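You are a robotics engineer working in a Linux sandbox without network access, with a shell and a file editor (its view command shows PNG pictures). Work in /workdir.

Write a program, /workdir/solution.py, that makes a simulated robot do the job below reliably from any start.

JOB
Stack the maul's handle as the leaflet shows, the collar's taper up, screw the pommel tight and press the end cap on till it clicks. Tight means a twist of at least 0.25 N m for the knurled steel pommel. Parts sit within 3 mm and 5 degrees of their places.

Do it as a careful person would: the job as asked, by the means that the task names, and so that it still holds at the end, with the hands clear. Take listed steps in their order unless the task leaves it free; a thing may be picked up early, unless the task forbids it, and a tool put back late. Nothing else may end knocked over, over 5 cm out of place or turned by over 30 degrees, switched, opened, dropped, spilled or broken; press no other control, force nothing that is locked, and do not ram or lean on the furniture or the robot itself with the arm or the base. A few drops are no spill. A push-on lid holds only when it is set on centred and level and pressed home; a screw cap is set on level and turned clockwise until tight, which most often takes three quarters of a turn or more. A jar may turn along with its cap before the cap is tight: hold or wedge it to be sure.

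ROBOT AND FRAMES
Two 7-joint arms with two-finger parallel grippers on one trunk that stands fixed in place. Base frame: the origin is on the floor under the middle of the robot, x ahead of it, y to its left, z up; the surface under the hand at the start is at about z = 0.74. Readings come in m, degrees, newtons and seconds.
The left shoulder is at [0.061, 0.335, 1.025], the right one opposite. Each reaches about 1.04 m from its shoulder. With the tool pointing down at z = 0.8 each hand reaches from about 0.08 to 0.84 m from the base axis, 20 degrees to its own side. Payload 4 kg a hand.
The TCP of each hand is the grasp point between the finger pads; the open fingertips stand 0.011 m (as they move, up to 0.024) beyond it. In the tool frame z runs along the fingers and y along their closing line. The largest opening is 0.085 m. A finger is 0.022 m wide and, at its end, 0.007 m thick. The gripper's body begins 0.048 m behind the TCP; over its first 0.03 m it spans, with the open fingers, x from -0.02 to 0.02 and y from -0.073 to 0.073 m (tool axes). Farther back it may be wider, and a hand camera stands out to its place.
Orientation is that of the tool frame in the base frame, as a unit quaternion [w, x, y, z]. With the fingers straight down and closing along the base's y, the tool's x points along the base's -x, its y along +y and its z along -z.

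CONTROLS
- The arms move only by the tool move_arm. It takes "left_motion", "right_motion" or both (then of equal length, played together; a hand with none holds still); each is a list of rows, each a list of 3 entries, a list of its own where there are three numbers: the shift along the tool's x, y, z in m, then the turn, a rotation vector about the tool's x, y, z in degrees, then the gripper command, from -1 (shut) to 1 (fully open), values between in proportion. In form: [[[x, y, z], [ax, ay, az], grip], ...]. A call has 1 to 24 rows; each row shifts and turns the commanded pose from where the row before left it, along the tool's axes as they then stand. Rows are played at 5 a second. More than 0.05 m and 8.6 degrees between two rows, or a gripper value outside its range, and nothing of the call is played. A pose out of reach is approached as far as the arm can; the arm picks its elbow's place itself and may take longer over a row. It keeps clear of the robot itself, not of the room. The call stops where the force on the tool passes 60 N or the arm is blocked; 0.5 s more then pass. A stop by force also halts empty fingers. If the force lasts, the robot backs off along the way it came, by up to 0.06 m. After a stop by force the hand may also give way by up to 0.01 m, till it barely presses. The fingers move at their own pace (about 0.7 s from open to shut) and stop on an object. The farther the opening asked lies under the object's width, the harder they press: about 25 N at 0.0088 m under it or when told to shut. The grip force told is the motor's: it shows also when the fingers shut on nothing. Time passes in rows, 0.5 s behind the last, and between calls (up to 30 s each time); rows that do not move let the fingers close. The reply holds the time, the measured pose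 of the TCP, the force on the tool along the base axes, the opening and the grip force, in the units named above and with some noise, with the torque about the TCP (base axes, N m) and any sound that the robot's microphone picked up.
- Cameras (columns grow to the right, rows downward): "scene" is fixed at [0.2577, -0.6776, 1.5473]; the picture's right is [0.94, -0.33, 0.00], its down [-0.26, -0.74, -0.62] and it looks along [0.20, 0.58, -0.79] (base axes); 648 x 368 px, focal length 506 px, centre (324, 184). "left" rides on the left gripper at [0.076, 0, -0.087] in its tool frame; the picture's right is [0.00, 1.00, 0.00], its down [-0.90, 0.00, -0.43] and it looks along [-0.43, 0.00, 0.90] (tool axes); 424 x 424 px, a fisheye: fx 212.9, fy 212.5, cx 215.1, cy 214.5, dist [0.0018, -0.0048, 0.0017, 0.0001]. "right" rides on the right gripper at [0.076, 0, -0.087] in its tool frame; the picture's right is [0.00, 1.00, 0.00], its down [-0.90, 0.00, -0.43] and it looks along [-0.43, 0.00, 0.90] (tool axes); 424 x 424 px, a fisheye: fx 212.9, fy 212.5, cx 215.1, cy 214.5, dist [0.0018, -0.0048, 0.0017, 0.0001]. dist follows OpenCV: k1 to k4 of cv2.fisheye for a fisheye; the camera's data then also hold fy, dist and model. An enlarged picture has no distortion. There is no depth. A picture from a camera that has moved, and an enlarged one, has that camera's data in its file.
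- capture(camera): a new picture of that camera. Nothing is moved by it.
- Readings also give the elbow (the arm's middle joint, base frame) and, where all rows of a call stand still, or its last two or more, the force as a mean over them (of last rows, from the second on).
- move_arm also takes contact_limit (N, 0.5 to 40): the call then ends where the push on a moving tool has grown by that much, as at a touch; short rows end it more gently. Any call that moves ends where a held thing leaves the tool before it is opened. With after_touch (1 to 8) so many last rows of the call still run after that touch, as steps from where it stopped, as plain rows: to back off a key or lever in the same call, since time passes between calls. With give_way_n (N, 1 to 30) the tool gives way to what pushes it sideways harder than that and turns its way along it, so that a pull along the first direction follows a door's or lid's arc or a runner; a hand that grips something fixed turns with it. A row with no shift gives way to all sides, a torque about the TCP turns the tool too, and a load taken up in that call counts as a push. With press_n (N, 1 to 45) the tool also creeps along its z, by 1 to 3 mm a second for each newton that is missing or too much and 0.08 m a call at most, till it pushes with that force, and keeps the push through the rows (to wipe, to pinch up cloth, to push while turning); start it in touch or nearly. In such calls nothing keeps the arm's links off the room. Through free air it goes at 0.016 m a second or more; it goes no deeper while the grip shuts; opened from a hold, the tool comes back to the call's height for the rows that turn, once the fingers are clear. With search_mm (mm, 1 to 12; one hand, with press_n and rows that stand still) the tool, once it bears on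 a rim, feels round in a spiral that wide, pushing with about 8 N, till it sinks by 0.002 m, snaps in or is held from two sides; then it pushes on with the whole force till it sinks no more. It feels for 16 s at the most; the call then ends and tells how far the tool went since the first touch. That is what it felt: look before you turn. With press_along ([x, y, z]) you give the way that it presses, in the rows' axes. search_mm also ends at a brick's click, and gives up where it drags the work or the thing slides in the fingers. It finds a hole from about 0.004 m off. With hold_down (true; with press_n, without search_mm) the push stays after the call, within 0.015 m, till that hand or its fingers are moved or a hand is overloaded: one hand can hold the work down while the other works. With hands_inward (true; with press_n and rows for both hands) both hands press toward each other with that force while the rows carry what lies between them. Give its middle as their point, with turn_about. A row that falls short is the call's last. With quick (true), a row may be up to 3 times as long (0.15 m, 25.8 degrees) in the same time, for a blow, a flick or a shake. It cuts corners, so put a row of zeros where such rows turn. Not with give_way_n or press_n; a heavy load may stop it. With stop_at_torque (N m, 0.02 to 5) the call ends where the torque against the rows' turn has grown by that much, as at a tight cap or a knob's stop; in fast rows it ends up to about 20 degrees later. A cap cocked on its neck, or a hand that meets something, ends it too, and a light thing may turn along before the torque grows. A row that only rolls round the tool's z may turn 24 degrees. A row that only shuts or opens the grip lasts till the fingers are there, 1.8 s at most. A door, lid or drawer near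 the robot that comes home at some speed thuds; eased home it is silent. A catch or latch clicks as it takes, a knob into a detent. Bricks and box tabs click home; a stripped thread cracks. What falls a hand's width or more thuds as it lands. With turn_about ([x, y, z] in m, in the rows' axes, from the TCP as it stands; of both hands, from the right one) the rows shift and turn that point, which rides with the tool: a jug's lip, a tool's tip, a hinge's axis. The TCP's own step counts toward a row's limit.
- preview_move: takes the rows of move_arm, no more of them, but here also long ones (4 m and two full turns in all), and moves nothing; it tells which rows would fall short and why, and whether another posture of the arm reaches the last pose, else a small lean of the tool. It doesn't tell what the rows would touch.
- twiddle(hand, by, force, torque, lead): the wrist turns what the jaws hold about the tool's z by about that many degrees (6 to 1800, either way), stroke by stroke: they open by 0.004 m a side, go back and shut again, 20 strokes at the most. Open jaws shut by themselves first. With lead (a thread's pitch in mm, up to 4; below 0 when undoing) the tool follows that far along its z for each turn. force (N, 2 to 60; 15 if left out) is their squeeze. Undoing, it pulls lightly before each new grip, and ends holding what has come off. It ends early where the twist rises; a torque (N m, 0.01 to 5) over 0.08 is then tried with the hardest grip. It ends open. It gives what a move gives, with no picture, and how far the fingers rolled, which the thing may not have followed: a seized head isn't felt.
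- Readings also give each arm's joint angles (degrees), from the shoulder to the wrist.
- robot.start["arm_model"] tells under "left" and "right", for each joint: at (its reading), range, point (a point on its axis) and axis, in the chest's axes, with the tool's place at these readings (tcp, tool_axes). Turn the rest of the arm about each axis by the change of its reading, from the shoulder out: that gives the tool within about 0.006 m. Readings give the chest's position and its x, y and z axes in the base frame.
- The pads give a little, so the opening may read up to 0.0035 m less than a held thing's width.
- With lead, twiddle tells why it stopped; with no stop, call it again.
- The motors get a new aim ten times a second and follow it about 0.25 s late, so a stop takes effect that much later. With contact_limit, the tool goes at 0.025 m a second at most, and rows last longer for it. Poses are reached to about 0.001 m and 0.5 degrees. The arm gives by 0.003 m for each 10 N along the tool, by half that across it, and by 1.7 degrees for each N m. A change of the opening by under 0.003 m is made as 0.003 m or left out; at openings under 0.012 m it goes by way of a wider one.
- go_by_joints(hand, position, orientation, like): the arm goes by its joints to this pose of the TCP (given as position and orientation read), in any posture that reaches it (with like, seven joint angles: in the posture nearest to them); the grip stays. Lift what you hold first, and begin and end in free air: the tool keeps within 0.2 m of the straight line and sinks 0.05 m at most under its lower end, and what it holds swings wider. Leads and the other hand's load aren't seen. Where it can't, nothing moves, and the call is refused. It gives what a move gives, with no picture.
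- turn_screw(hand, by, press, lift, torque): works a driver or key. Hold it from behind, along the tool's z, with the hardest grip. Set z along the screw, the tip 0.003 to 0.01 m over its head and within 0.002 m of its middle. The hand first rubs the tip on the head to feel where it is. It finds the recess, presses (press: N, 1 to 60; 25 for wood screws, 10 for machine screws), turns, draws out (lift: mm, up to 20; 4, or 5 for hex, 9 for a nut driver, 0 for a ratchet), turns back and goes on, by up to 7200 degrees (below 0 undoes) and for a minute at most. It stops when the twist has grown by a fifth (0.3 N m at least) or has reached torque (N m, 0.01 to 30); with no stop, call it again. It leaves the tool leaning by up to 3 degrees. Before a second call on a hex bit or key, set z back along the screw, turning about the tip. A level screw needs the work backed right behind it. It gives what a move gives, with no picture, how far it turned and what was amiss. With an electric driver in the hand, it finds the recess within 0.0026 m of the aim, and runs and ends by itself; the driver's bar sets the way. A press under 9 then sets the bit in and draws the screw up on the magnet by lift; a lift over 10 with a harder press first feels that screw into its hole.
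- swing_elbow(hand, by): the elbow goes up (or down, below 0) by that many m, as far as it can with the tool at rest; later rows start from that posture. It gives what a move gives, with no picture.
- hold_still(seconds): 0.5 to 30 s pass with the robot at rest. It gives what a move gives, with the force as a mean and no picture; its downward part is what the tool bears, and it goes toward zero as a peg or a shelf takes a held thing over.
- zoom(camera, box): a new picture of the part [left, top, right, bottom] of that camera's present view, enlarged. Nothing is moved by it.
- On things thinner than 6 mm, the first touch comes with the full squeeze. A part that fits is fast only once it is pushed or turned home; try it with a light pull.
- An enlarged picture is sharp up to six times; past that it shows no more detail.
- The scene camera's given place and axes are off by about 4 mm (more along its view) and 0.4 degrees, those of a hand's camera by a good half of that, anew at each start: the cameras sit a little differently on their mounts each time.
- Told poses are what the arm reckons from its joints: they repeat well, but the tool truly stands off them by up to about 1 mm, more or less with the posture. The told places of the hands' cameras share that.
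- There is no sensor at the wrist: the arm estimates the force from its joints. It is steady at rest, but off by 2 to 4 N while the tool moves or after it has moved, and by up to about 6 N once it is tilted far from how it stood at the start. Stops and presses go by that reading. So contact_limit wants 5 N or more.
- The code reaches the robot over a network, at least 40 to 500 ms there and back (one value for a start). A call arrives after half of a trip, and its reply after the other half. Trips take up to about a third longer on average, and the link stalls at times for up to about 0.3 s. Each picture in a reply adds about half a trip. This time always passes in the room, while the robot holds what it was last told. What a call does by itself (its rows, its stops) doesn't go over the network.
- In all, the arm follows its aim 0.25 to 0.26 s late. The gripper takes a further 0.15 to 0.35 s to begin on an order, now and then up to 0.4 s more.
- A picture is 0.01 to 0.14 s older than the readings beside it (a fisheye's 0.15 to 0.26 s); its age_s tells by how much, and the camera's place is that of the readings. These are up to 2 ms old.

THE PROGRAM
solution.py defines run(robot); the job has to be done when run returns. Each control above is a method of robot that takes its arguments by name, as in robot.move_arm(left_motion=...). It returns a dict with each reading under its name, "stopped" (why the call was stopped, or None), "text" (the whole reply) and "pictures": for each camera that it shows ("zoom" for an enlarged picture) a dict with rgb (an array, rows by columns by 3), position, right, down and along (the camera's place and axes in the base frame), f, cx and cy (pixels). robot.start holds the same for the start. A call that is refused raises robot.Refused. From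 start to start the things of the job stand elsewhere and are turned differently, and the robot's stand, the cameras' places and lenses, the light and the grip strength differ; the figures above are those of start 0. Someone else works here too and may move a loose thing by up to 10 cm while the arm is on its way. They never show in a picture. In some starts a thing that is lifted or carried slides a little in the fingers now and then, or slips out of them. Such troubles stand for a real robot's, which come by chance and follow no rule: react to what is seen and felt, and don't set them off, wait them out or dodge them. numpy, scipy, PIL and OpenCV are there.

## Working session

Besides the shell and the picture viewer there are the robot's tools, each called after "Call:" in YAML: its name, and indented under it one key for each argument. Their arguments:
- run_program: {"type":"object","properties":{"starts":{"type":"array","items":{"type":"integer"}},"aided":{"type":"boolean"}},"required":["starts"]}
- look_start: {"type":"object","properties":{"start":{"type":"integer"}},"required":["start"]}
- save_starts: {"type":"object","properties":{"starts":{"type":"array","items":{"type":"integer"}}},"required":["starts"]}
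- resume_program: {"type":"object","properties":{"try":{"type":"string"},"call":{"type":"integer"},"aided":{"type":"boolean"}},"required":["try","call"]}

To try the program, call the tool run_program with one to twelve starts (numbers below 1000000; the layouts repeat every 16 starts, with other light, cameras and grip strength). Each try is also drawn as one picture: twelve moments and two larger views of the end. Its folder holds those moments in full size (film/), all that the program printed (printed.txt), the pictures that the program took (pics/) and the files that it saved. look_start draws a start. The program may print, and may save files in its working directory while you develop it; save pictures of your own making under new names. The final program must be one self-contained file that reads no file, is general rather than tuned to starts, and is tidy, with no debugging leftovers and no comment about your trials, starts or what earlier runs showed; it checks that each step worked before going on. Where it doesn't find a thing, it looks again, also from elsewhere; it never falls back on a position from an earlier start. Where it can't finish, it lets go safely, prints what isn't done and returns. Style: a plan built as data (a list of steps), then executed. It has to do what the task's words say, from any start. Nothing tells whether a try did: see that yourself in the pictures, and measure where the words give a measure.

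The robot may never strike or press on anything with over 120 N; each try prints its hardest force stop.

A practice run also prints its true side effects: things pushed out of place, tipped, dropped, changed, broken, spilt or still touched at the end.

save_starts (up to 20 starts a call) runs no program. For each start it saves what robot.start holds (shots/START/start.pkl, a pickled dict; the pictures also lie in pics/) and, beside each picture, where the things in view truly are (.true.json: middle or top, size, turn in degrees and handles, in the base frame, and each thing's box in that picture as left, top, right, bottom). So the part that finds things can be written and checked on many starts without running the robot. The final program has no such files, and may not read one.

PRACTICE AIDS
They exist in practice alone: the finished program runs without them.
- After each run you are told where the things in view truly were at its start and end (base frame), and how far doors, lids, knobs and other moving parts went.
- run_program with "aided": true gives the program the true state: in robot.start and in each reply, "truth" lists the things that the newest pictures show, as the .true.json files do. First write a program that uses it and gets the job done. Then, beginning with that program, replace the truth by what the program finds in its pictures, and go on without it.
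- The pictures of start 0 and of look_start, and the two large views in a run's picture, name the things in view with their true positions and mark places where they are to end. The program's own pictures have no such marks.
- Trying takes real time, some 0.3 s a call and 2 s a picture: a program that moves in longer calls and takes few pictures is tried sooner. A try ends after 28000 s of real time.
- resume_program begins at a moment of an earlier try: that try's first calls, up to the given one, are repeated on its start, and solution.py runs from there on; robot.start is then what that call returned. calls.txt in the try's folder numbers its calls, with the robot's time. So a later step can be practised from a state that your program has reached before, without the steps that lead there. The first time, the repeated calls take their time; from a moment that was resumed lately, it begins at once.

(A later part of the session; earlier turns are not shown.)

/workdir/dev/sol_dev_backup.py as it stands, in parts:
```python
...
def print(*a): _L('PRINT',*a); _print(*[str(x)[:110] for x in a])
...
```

```bash
cd /workdir; awk '$1>205 && $1<400' runs/023_start36/log.txt | grep -v -E "maul 0|swing_elbow|lowered" | cut -c1-150; echo; awk '/STEP set the pommel/,0' runs/023_start38/log.txt | cut -c1-160 | head -8
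```

```text
 206.2   picked orange 0.0331 [0.6, 0.0, 20.0]
 213.6   lined [0.7, -0.0, 20.7] 0.9 miss [-0.1, 0.2]
 221.5   #50 shown orange True 0.49 0.1 [0.5, 0.4] true orange err [0.2, -0.4, 0.5] tilt 0
 221.5 STEP stack part 6 (cream)
 221.5   choose cream [361.8, 375.6, 759.8] left 188 0.0 True
 224.6   #51 id ('cream', 0, {'pommel': 0.51, 'cream': 1.16, 'black': 0.18, 'shim': 0.28})  [362.0, 377.0] true cream err [1.0, -0.3, 1.3] tilt 0
 236.4   #53 id ('cream', 0, {'pommel': 0.3, 'cream': 0.58})  [300.0, 373.0] true cream err [1.4, -0.4, 0.7] tilt 0
 236.4 PRINT stack part 6 (cream): the fingers missed the cream
 236.4   choose cream [300.4, 372.6, 759.7] left 189 -15.0 False
 243.9   #54 id ('cream', 0, {'pommel': 0.45, 'cream': 1.13, 'black': 0.15, 'shim': 0.24})  [297.0, 374.0] true cream err [1.1, 0.4, 0.8] tilt 0
 251.5   picked cream 0.0336 [-0.0, 0.0, 22.0]
 257.5   #55 id ('cream', 0, {'pommel': 0.6, 'cream': 1.68, 'black': 0.3, 'shim': 0.49})  [303.0, 374.0] true cream err [0.5, 0.3, 0.5] tilt 0
 257.5   choose cream [306.5, 373.3, 759.5] left 144 -15.0 False
 262.5   #56 id ('cream', 0, {'pommel': 0.77, 'cream': 2.22, 'black': 0.3, 'shim': 0.79})  [304.0, 374.0] true cream err [0.2, -0.3, 0.6] tilt 0
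 269.9   picked cream 0.0336 [0.3, -0.0, 21.9]
 274.8   #57 id ('cream', 0, {'pommel': 0.92, 'cream': 2.78, 'black': 0.3, 'shim': 1.07})  [303.0, 374.0] true cream err [0.5, -0.8, 0.5] tilt 0
 274.8   choose cream [306.5, 373.2, 759.5] left 234 -15.0 False
 280.2   #58 id ('cream', 0, {'pommel': 1.08, 'cream': 3.32, 'black': 0.3, 'shim': 1.31})  [306.0, 373.0] true cream err [0.5, 0.2, 0.4] tilt 0
 287.1   picked cream 0.0331 [0.1, 0.0, 22.3]
 291.9   #59 id ('cream', 0, {'pommel': 1.22, 'cream': 3.86, 'black': 0.3, 'shim': 1.56})  [306.0, 382.0] true cream err [1.5, 0.0, 0.6] tilt 0
 291.9 PRINT stack part 6 (cream): the cream doesn't come to lie level
 291.9   choose cream [307.5, 382.0, 759.6] left 276 -15.0 False
 297.1   #60 id ('cream', 0, {'pommel': 1.36, 'cream': 4.42, 'black': 0.3, 'shim': 1.8})  [309.0, 381.0] true cream err [1.6, 0.8, 0.4] tilt 0
 304.7   picked cream 0.034 [0.1, 0.0, 22.2]
 310.5   #61 id None  [307.0, 381.0] true cream err [0.8, -0.2, 3.5] tilt 0
 310.5   #61 id None  [307.0, 383.0] true cream err [0.8, 1.8, 4.2] tilt 0
 319.8   #63 id ('cream', 0, {'pommel': 0.2, 'cream': 0.62})  [307.0, 381.0] true cream err [0.9, -0.6, 0.8] tilt 0
 319.8   choose cream [306.9, 380.4, 759.8] left 100 15.0 False
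 324.1   #64 id ('cream', 1, {'pommel': 0.44, 'cream': 1.22, 'shim': 0.4})  [308.0, 382.0] true cream err [1.1, -0.2, 1.0] tilt 0
 331.3   picked cream 0.0329 [0.5, 0.0, 22.2]
 337.2   #65 id ('cream', 1, {'pommel': 0.6, 'cream': 1.81, 'shim': 0.8})  [308.0, 385.0] true cream err [0.6, -0.2, 0.8] tilt 0
 337.2   choose cream [307.6, 382.8, 759.8] left 56 15.0 False
 341.9   #66 id ('cream', 1, {'pommel': 0.88, 'cream': 2.4, 'shim': 1.12})  [308.0, 385.0] true cream err [0.5, -0.3, 1.1] tilt 0
 349.2   picked cream 0.0331 [0.4, 0.0, 21.3]
 355.1   #67 id ('cream', 1, {'pommel': 1.05, 'cream': 3.0, 'shim': 1.52})  [308.0, 384.0] true cream err [0.7, -0.6, 0.6] tilt 0
 355.1 PRINT stack part 6 (cream): the cream doesn't come to lie level
 355.1   choose cream [307.7, 382.4, 759.6] left 321 15.0 False
 366.4   #68 id ('cream', 0, {'pommel': 1.36, 'cream': 3.55, 'shim': 1.52})  [309.0, 383.0] true cream err [1.2, 0.6, 1.3] tilt 0
 373.2   picked cream 0.0329 [0.7, -0.0, 21.2]
 378.0   #69 id ('cream', 0, {'pommel': 1.5, 'cream': 4.1, 'shim': 1.52})  [317.0, 384.0] true cream err [0.8, 1.3, 0.8] tilt 0
 378.0   choose cream [316.8, 383.3, 759.8] left 191 0.0 True
 385.5   #70 id ('cream', 0, {'pommel': 1.69, 'cream': 4.67, 'shim': 1.78, 'black': 0.22})  [317.0, 383.0] true cream err [1.7, 0.6, 1.2] tilt 0
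 393.1   picked cream 0.0331 [-0.5, -0.0, 18.5]

 416.6 STEP set the pommel on
 416.6   choose pommel [337.2, 354.8, 760.7] left 184 0.0 True
 421.2   #84 id ('pommel', 0, {'pommel': 0.99, 'cream': 0.34})  [337.0, 355.0] true knurled steel pommel err [0.6, 0.2, 1.0] tilt 0
 428.0   picked pommel 0.0368 [-0.4, -0.0, 17.8]
 432.7 PRINT set the pommel on: the left arm fell short
 433.8 PRINT set the pommel on: the left arm fell short
 434.9 PRINT set the pommel on: the left arm fell short
 436.0 PRINT set the pommel on: the left arm fell short
```

```bash
cd /workdir && tail -26 runs/023_start38/calls.txt | head -14 | tr '\n' ';'; cp solution.py dev/sol_dev_backup.py; cat > solution.py <<'E'
def run(robot):
    s=robot.start
    print(s['text'][:1200])
E
```

```text
298 415.1 s move_arm;299 416.6 s move_arm;300 416.7 s zoom;301 421.2 s move_arm;302 421.3 s zoom;303 422.5 s move_arm;304 423.4 s move_arm;305 424.2 s move_arm;306 425.7 s move_arm;307 427.1 s move_arm;308 428.0 s move_arm;309 430.6 s move_arm;310 432.7 s move_arm;311 433.8 s move_arm;
```

```bash
cd /workdir && ls -la && wc -l src/*.py && cat solution.py && cat build.sh
```

```text
total 60
drwxr-xr-x 10 agent agent 4096 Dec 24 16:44 .
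drwxr-xr-x 22 root  root  4096 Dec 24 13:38 ..
-rwxr-xr-x  1 agent agent  200 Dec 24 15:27 build.sh
drwxr-xr-x  2 agent agent 4096 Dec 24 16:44 dev
-rw-r--r--  1 agent agent  775 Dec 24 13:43 mont.py
drwxr-xr-x  2 agent agent 4096 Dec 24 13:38 pics
drwxr-xr-x 61 agent agent 4096 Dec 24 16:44 runs
drwxr-xr-x 18 agent agent 4096 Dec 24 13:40 shots
-rw-r--r--  1 agent agent   62 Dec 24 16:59 solution.py
drwxr-xr-x  2 agent agent 4096 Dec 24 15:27 src
drwxr-xr-x  2 agent agent 4096 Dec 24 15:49 src_v1
drwxr-xr-x  3 agent agent 4096 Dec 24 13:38 start0
-rw-r--r--  1 agent agent  679 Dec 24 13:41 truth_tab.py
drwxr-xr-x  2 agent agent 4096 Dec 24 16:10 v
   96 src/10_head.py
   92 src/20_shapes.py
  162 src/30_view.py
  165 src/40_find.py
  203 src/50_arm.py
  122 src/60_bench.py
  579 src/70_job.py
   49 src/80_plan.py
 1468 total
def run(robot):
    s=robot.start
    print(s['text'][:1200])
#!/bin/sh
# build.sh [dev]
cd /workdir; cat src/*.py > solution.py; [ "$1" = dev ] && cat dev/footer.py >> solution.py; python -c "import ast;ast.parse(open('solution.py').read())"; wc -l solution.py
```

```bash
cd /workdir && cat src/10_head.py src/50_arm.py
```

```text
"""Assembles the leather-handled maul: stacks the handle, screws the pommel tight and presses the cap on.

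Things are found by laying models of their edges onto the hand cameras' pictures.
Lengths are in metres and angles in degrees unless a name says otherwise.
"""
import math
from collections import Counter
from dataclasses import dataclass, field
from itertools import product
from typing import Callable

import cv2
import numpy as np
from scipy import ndimage
from scipy.spatial.transform import Rotation

HANDLE = ("collar", "black", "red", "shim", "orange", "cream", "orange", "cream", "shim", "red", "black")
PARTS = HANDLE + ("pommel", "cap")

MM = 0.001
UP = np.array([0.0, 0.0, 1.0])
TABLE_Z = 0.740
BOARD_Z = 0.754
BOARD_HALF = np.array([0.17, 0.36])
SHIM_RISE = 0.008
HEAD_RADIUS = 0.029
HEAD_HEIGHT = 0.072
TANG_HEIGHT = 0.193
THREAD_PITCH_MM = 1.25
THREAD_START = 0.0057
CAP_SEAT = 0.1855

HOVER_Z = 0.83
TRAVEL_Z = 1.0
SURVEY_Z = 1.09
SIDEWAYS = np.array([0.0, 72.0, 0.0])
CLEARLY = 0.42
FAINTLY = 0.3
TRIES = 8


class Setback(Exception):
    """Something went wrong that a fresh look and another try may mend."""


class Unfinished(Exception):
    """The job can't be taken further."""


def unit(vector):
    return np.asarray(vector, float) / np.linalg.norm(vector)


def apart(a, b):
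    """Distance between two places as seen from above."""
    return math.hypot(a[0] - b[0], a[1] - b[1])


def at_height(point, z):
    return np.array([point[0], point[1], z])


def heading(degrees):
    return np.array([math.cos(math.radians(degrees)), math.sin(math.radians(degrees)), 0.0])


def bearing(vector):
    return math.degrees(math.atan2(vector[1], vector[0]))


def turn(vector_degrees):
    return Rotation.from_rotvec(vector_degrees, degrees=True).as_matrix()


def turn_of(matrix):
    return Rotation.from_matrix(matrix).as_rotvec(degrees=True)


def tilt_of(axis):
    return math.degrees(math.acos(np.clip(axis[2], -1.0, 1.0)))


def corner_angle(a, b, opposite):
    """The angle between a triangle's sides a and b."""
    return math.degrees(math.acos(np.clip((a * a + b * b - opposite * opposite) / (2 * a * b), -1.0, 1.0)))


def circle(centre, radius, axis=UP, count=24):
    angles = np.linspace(0, 2 * np.pi, count, endpoint=False)
    return centre + radius * np.c_[np.cos(angles), np.sin(angles)] @ np.linalg.svd(axis[None])[2][1:]


def circles(centre, radii):
    return np.vstack([circle(centre, radius) for radius in radii])


# ---------------------------------------------------------------- arms

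def tool_axes(yaw, lean=(0.0, 0.0, 0.0)):
    """The tool's axes when it points down, is turned by the yaw and then leans about its own axes."""
    return turn(yaw * UP) @ np.diag([-1.0, 1.0, -1.0]) @ turn(lean)


def tip_length(opening):
    """How far the fingertips stand beyond the TCP."""
    return math.sqrt(0.0575 ** 2 - (opening / 2 - 0.0055) ** 2) - 0.033


def hand_clearance(position, axes, width, opening, balls):
    """The least gap between balls (x, y, z, radius) and the hand whose fingers close from the opening to the width."""
    tip, outer = tip_length(width), opening / 2 + 0.009
    # Each box: x from, x to, |y| from, |y| to, z from, z to, rounding.
    boxes = np.array([[-0.011, 0.011, width / 2, outer, -0.03, tip, 0.0],
                      [-0.02, 0.02, 0.0, outer + 0.028, -0.085, -0.015, 0.0],
                      [-0.055, 0.098, 0.0, 0.018, -0.12, -0.085, 0.0],
                      [0.0, 0.079, 0.0, 0.046, -0.165, -0.14, 0.0],
                      [0.0, 0.0, 0.0, 0.0, -0.3, -0.09, 0.042]])
    local = (balls[:, :3] - position) @ axes
    local[:, 1] = np.abs(local[:, 1])
    outside = np.maximum(boxes[:, None, 0:6:2] - local, local - boxes[:, None, 1:6:2]).clip(0)
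    return (np.linalg.norm(outside, axis=2) - boxes[:, 6:] - balls[:, 3]).min()


class Arm:
    """One arm with its gripper and camera; both arms share the newest readings."""

    UPPER_ARM, FOREARM, WRIST = 0.421, 0.314, 0.31
    REACH = (0.27, 0.715)

    def __init__(self, robot, side, readings):
        self.robot, self.side, self.readings = robot, side, readings
        self.sign = 1 if side == "left" else -1
        self.shoulder = np.array([0.061, 0.335 * self.sign, 1.025])
        self.rest_yaw = 180 - 90 * self.sign
        self.lens = robot.start["pictures"][side]
        self.mount = {key: self.axes.T @ self.lens[key] for key in ("right", "down", "along")}
        self.mount_offset = self.axes.T @ (self.lens["position"] - self.position)
        self.correction = np.zeros(6)
        self.grey = np.zeros(3)
        self.grip = 1.0
        self.parked = False
        self.sounds = []

    @property
    def position(self):
        return np.array(self.readings[self.side + "_position"])

    @property
    def axes(self):
        return Rotation.from_quat(np.roll(self.readings[self.side + "_orientation"], -1)).as_matrix()

    @property
    def opening(self):
        return self.readings[self.side + "_opening"]

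    @property
    def yaw(self):
        rough = self.middle_yaw(self.position) - self.sign * self.readings[self.side + "_joint angles"][6]
        return rough + (bearing(self.axes[:, 1]) - 90 - rough + 180) % 360 - 180

    @property
    def lean(self):
        return turn_of(tool_axes(self.yaw).T @ self.axes)

    def middle_yaw(self, position):
        """The yaw at which the last joint stands in the middle of its range."""
        return bearing(position - self.shoulder) + 180

    def easy_yaw(self, position, yaw):
        middle = self.middle_yaw(position)
        return float(np.clip(yaw, middle - 100, middle + 100))

    def within_reach(self, position, pointing=-UP):
        """The position, drawn toward or away from the shoulder on its level until the arm reaches it."""
        wrist = position - self.WRIST * pointing - self.shoulder
        near, far = (math.sqrt(max(reach ** 2 - wrist[2] ** 2, 0.01)) for reach in self.REACH)
        out = math.hypot(wrist[0], wrist[1])
        return position + at_height(wrist, 0.0) * (np.clip(out, near, far) / out - 1)

    def reaches(self, position, pointing=-UP):
        return apart(self.within_reach(position, pointing), position) < MM

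    def reaching_up_posture(self, position, axes):
        """The joint angles for a pose with the elbow on top and the wrist bent backward."""
        wrist = position - self.WRIST * axes[:, 2] - self.shoulder
        span = np.linalg.norm(wrist)
        raised = tilt_of(wrist / span) - corner_angle(self.UPPER_ARM, span, self.FOREARM)
        bent = 180 - corner_angle(self.UPPER_ARM, self.FOREARM, span)
        forearm = turn(bearing(wrist) * UP) @ turn([0.0, raised + bent, 0.0])
        roll, flex, twist = Rotation.from_matrix(forearm.T @ axes).as_euler("ZYZ", degrees=True)
        return [-self.sign * bearing(wrist), raised, 0.0, bent, self.sign * (roll % 360 - 180), -flex, self.sign * twist]

    def call(self, control, **arguments):
        reply = getattr(self.robot, control)(**arguments)
        self.readings.update(reply)
        self.sounds.append(str(reply.get("heard", "")))
        self.parked = False
        return reply

    def rows(self, waypoints, step, degrees=7.0):
        """The rows that lead through waypoints (position, yaw, lean), bending the way to stay within reach."""
        position, axes, rows = self.position, self.axes, []
        start = np.r_[position, self.yaw, self.lean]
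        for waypoint in waypoints:
            change = np.r_[waypoint] - start
            swing = abs(change[3]) + np.linalg.norm(change[4:])
            count = max(1, math.ceil(np.linalg.norm(change[:3]) / step), math.ceil(swing / degrees))
            for pose in start + np.outer(np.arange(1, count + 1) / count, change):
                next_axes = tool_axes(pose[3], pose[4:])
                shift = self.within_reach(pose[:3], next_axes[:, 2]) - position
                shift *= min(1.0, 1.2 * step / (np.linalg.norm(shift) + 1e-9))
                rows.append([(axes.T @ shift).tolist(), turn_of(axes.T @ next_axes).tolist(), self.grip])
                position, axes = position + shift, next_axes
            start = start + change
        return rows

    def play(self, rows, **limits):
        """Plays the rows and tells why they were stopped, if they were."""
        for first in range(0, len(rows), 24):
            stopped = self.call("move_arm", **{self.side + "_motion": rows[first:first + 24]}, **limits)["stopped"]
            if stopped:
                return stopped
        return None

    def waypoint(self, position, yaw=None, lean=None):
        return position, self.yaw if yaw is None else yaw, self.lean if lean is None else lean

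    def move(self, position, yaw=None, lean=None, via=(), precision=0.005):
        """Goes through free air to the pose, by way of other positions, and makes sure of arriving."""
        goal = self.waypoint(position, yaw, lean)
        target = self.within_reach(position, tool_axes(*goal[1:])[:, 2])
        waypoints = [self.waypoint(via[0])] + [(point, *goal[1:]) for point in via[1:]] if via else []
        if via:
            self.lift_elbow()
        for _ in range(3):
            stopped = self.play(self.rows(waypoints + [goal], 0.04))
            miss, waypoints = np.linalg.norm(self.position - target), []
            if stopped:
                raise Setback(f"the {self.side} arm was stopped: {stopped}")
            if miss < precision or miss > 0.02:
                break
        if miss > 0.005:
            raise Setback(f"the {self.side} arm fell short")

    def feel(self, position, yaw=None, lean=None, limit=6, step=0.005):
        """Goes slowly to the pose and tells whether it got there untouched."""
        return not self.play(self.rows([self.waypoint(position, yaw, lean)], step), contact_limit=limit)

    def lift_elbow(self):
        """Raises the elbow if it has strayed out to the side, where a wall may be."""
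        if self.sign * self.readings[self.side + "_elbow"][1] > max(0.43, self.sign * self.position[1] + 0.02):
            self.call("swing_elbow", hand=self.side, by=0.2)

    def rise(self, z=TRAVEL_Z):
        if self.position[2] < z - 0.005:
            self.move(at_height(self.position, z))

    def set_opening(self, opening):
        """Sets the opening that the next rows ask for."""
        self.grip = float(np.clip(opening / 0.085 * 2 - 1, -1, 1))

    def work_fingers(self, opening):
        self.set_opening(opening)
        self.play([[[0.0] * 3, [0.0] * 3, self.grip]])

    def park(self):
        if not self.parked:
            self.move(np.array([0.40, 0.43 * self.sign, 1.08]), 180 - 60 * self.sign, np.zeros(3),
                      via=[at_height(self.position, max(self.position[2], TRAVEL_Z))], precision=0.005)
            self.parked = True

    def go_by_joints(self, position, axes, like):
        """Goes to the pose in the posture nearest to the given one, and tells whether it got there."""
        orientation = np.roll(Rotation.from_matrix(axes).as_quat(), 1)
        try:
            return not self.call("go_by_joints", hand=self.side, position=list(map(float, position)),
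                                 orientation=orientation.tolist(), like=list(map(float, like)))["stopped"]
        except self.robot.Refused:
            return False

    def take_posture(self):
        """Goes to the posture from which the whole board is reached without a twist of the arm."""
        return any(self.go_by_joints([x, y * self.sign, z], tool_axes(180 - 60 * self.sign), [0, 10, 0, 85, 0, 85, 60])
                   for x, y, z in ((0.42, 0.30, 1.10), (0.40, 0.42, 1.15), (0.50, 0.25, 1.12)))

    def look(self, points=None):
        """A view from the hand's camera: all it sees, or enlarged round the points."""
        if points is None:
            return View(self.robot.capture(camera=self.side)["pictures"][self.side], self.correction)
        pose = {key: self.axes @ way for key, way in self.mount.items()}
        camera = Camera({**self.lens, **pose, "position": self.position + self.axes @ self.mount_offset})
        pixels, size = camera.project(points), self.lens["rgb"].shape[0]
        low, high = pixels.min(axis=0).clip(0, size), pixels.max(axis=0).clip(0, size)
        side = int(np.clip((high - low).max(), size / 6 + 1, size))
        left, top = (int(corner) for corner in np.clip((low + high - side) / 2, 0, size - side))
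        reply = self.robot.zoom(camera=self.side, box=[left, top, left + side, top + side])
        return View(reply["pictures"]["zoom"], self.correction)
```

```bash
cd /workdir && cat src/60_bench.py src/80_plan.py
```

```text
# ---------------------------------------------------------------- the bench

@dataclass
class Grasp:
    """How to take a part; a direct grasp can go on to the tang without a new grip."""
    arm: Arm
    position: np.ndarray
    yaw: float
    lean: np.ndarray
    opening: float
    direct: bool


class Bench:
    """What is known of the things on the table, and where there is room among them."""

    def __init__(self):
        self.board = None
        self.foot = None
        self.stacked = []
        self.parts = []
        self.pegs = []
        self.tried = []

    def on_maul(self, height):
        return self.foot + height * UP

    @property
    def round_tang(self):
        return [kind for kind in self.stacked if kind != "cap"]

    @property
    def stack_height(self):
        return HEAD_HEIGHT + sum(SHAPES[kind].height for kind in self.round_tang)

    def loose(self, kind):
        return [part for part in self.parts if part.kind == kind]

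    def lacking(self, kind):
        """How many more parts of that kind have to lie on the bench than are known to."""
        return PARTS.count(kind) - self.stacked.count(kind) - len(self.loose(kind))

    def maul_frame(self):
        """Points that a picture of the whole maul has to take in."""
        return np.vstack([circle(self.foot, 0.042), circle(self.on_maul(TANG_HEIGHT), 0.022)])

    def behind_maul(self, point, eye):
        return any(apart(point + (eye - point) * (self.foot[2] + height - point[2]) / (eye[2] - point[2]), self.foot)
                   < (HEAD_RADIUS if height < HEAD_HEIGHT else 0.017)
                   for height in np.arange(0.01, min(self.stack_height, eye[2] - self.foot[2]), 0.01))

    def tall_things(self):
        """Balls (x, y, z, radius) that fill the maul and line the front of the leaflet behind the board."""
        radii = [(height, HEAD_RADIUS) for height in np.arange(0.0, 0.065, 0.008)]
        radii += [(height, 0.019 if height < self.stack_height else 0.005) for height in np.arange(0.07, 0.2, 0.008)]
        balls = [[*self.on_maul(height), radius] for height, radius in radii]
        balls += [[*self.board.place(BOARD_HALF[0] + 0.065 + 0.4 * rise, y) + rise * UP, 0.02]
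                  for rise in np.arange(0.0, 0.26, 0.025) for y in np.arange(-0.45, 0.46, 0.025)]
        return np.array(balls)

    def low_things(self, besides):
        """Balls that fill the pegs and the loose parts other than the given one."""
        balls = [[*part.centre, part.shape.radius] for part in self.parts if part is not besides]
        balls += [[*peg, 0.005] for peg in self.pegs if apart(peg, besides.centre) > besides.shape.radius]
        return np.array(balls).reshape(-1, 4)

    def fingertip_aim(self, part):
        """Where the middle between the fingertips belongs to take the part."""
        depth, out = self.board.edge(part.centre)
        underside = part.centre[2] - part.shape.height / 2
        aim, floor = part.centre, BOARD_Z
        if depth < -0.0055 and underside < BOARD_Z - 0.003:
            aim, floor = aim + max(0.0, depth + 0.0135) * out, TABLE_Z
        gap = 0.0015 if part.shape.height > 0.005 else 0.0
        return at_height(aim, max(floor + gap, underside - 0.003 - part.shape.radius * np.hypot(*part.axis[:2])))

    def best_grasp(self, part, arms, like=None):
        """The roomiest grasp of the part, upright and by an arm that also reaches the tang if possible.

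        Turns of the hand that were tried there before count for less. With like, only grasps near that one count."""
        aim, width = self.fingertip_aim(part), 2 * part.shape.radius
        opening = width + (0.012 if part.shape.height > 0.005 else 0.008)
        balls = np.vstack([self.tall_things(), self.low_things(part)])
        if aim[2] < BOARD_Z - MM:
            points, ways = self.board.rim(count=150)
            balls = np.vstack([balls, np.c_[points - 0.004 * (ways + UP), np.full(len(points), 0.004)]])
        balls = balls[np.hypot(*(balls[:, :2] - aim[:2]).T) < 0.2]
        tried = [] if like else [yaw for place, yaw in self.tried if apart(place, part.centre) < 0.015]
        best, best_worth = None, -math.inf
        for arm, pitch, swing in product(arms, (0, 15, -15, 30, -30), range(-135, 136, 5)):
            yaw, lean = arm.middle_yaw(aim) + swing, np.array([0.0, pitch, 0.0])
            if like and (pitch != like.lean[1] or abs(yaw - like.yaw) > 18):
                continue
            axes = tool_axes(yaw, lean)
            position = aim - tip_length(width) * axes[:, 2] + 0.011 * abs(axes[2, 0]) * UP
            if not arm.reaches(position + 0.01 * UP, axes[:, 2]):
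                continue
            way_in = [arm.within_reach(position + rise * UP, axes[:, 2]) for rise in (0.0, 0.06, 0.12, 0.17)]
            room = min(hand_clearance(point, axes, width, opening, balls) if len(balls) else 1.0 for point in way_in)
            direct = pitch == 0 and tilt_of(part.axis) < 6 and arm.reaches(self.on_maul(TRAVEL_Z - BOARD_Z))
            askew = math.degrees(math.asin(abs(axes[:, 1] @ part.axis)))
            worth = (min(room, 0.008) / MM + 4 * direct - 0.5 * askew - 0.08 * abs(pitch) - 0.004 * abs(swing)
                     - 2 * apart(aim, arm.shoulder) - 0.4 * arm.parked + min(room, 0.03) * 30
                     - 3 * sum(heading(yaw) @ heading(other) > 0.75 for other in tried))
            if room > -0.002 and askew < 15 and worth > best_worth:
                best, best_worth = Grasp(arm, position, yaw, lean, opening, direct), worth
        return best

    def free_spot(self, part, carrier, arms):
        """A clear place on the board near the carrier's hand, from which an arm can take the part to the tang."""
        takers = [arm for arm in arms if arm.reaches(self.on_maul(TRAVEL_Z - BOARD_Z))]
        balls, pointing = self.low_things(part), carrier.axes[:, 2]
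        spots = [self.board.place(x, y) for x in np.arange(-0.13, 0.115, 0.01) for y in np.arange(-0.32, 0.325, 0.01)]
        spots = [spot for spot in spots if apart(spot, self.foot) > 0.135
                 and carrier.reaches(at_height(spot, HOVER_Z), pointing)
                 and any(arm.reaches(at_height(spot, HOVER_Z + 0.03)) for arm in takers)]
        if not spots:
            raise Unfinished("there is no free place on the board within reach")
        return max(spots, key=lambda spot: (np.hypot(*(balls[:, :2] - spot[:2]).T) - balls[:, 3]).min(initial=0.045)
                   - 0.04 * apart(spot, carrier.position))


# ---------------------------------------------------------------- the plan

@dataclass
class Step:
    name: str
    action: Callable
    arguments: tuple = ()


PLAN = [
    Step("bring the arms into posture", Job.take_postures),
    Step("find the board", Job.find_the_board),
    Step("find the maul", Job.find_the_maul),
    *[Step(f"calibrate the {side} camera", Job.calibrate, (side,)) for side in ("right", "left")],
    Step("measure the board", Job.find_the_board),
    Step("find the parts", Job.find_the_parts),
    Step("stand the maul safely", Job.steady_the_maul),
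    *[Step(f"stack part {number} ({kind})", Job.stack, (kind,)) for number, kind in enumerate(HANDLE, 1)],
    Step("set the pommel on", Job.set_pommel_on),
    Step("screw the pommel tight", Job.screw_pommel),
    Step("set the cap on", Job.set_cap_on),
    Step("press the cap home", Job.press_cap),
    Step("take the hands away", Job.clear_hands),
]


def carry_out(job, step):
    """Does one step, mending setbacks and trying again."""
    for attempt in range(TRIES):
        try:
            if attempt:
                job.recover()
            return step.action(job, *step.arguments)
        except Setback as setback:
            print(f"{step.name}: {setback}")
    raise Unfinished(f"{TRIES} tries failed")


def run(robot):
    job = Job(robot)
    for number, step in enumerate(PLAN):
        try:
            carry_out(job, step)
        except (Unfinished, robot.Refused) as trouble:
            print(f"Stopped at '{step.name}': {trouble}")
            print("Not done:", "; ".join(step.name for step in PLAN[number:]))
            job.give_up()
            return
    print("The maul is assembled.")
```

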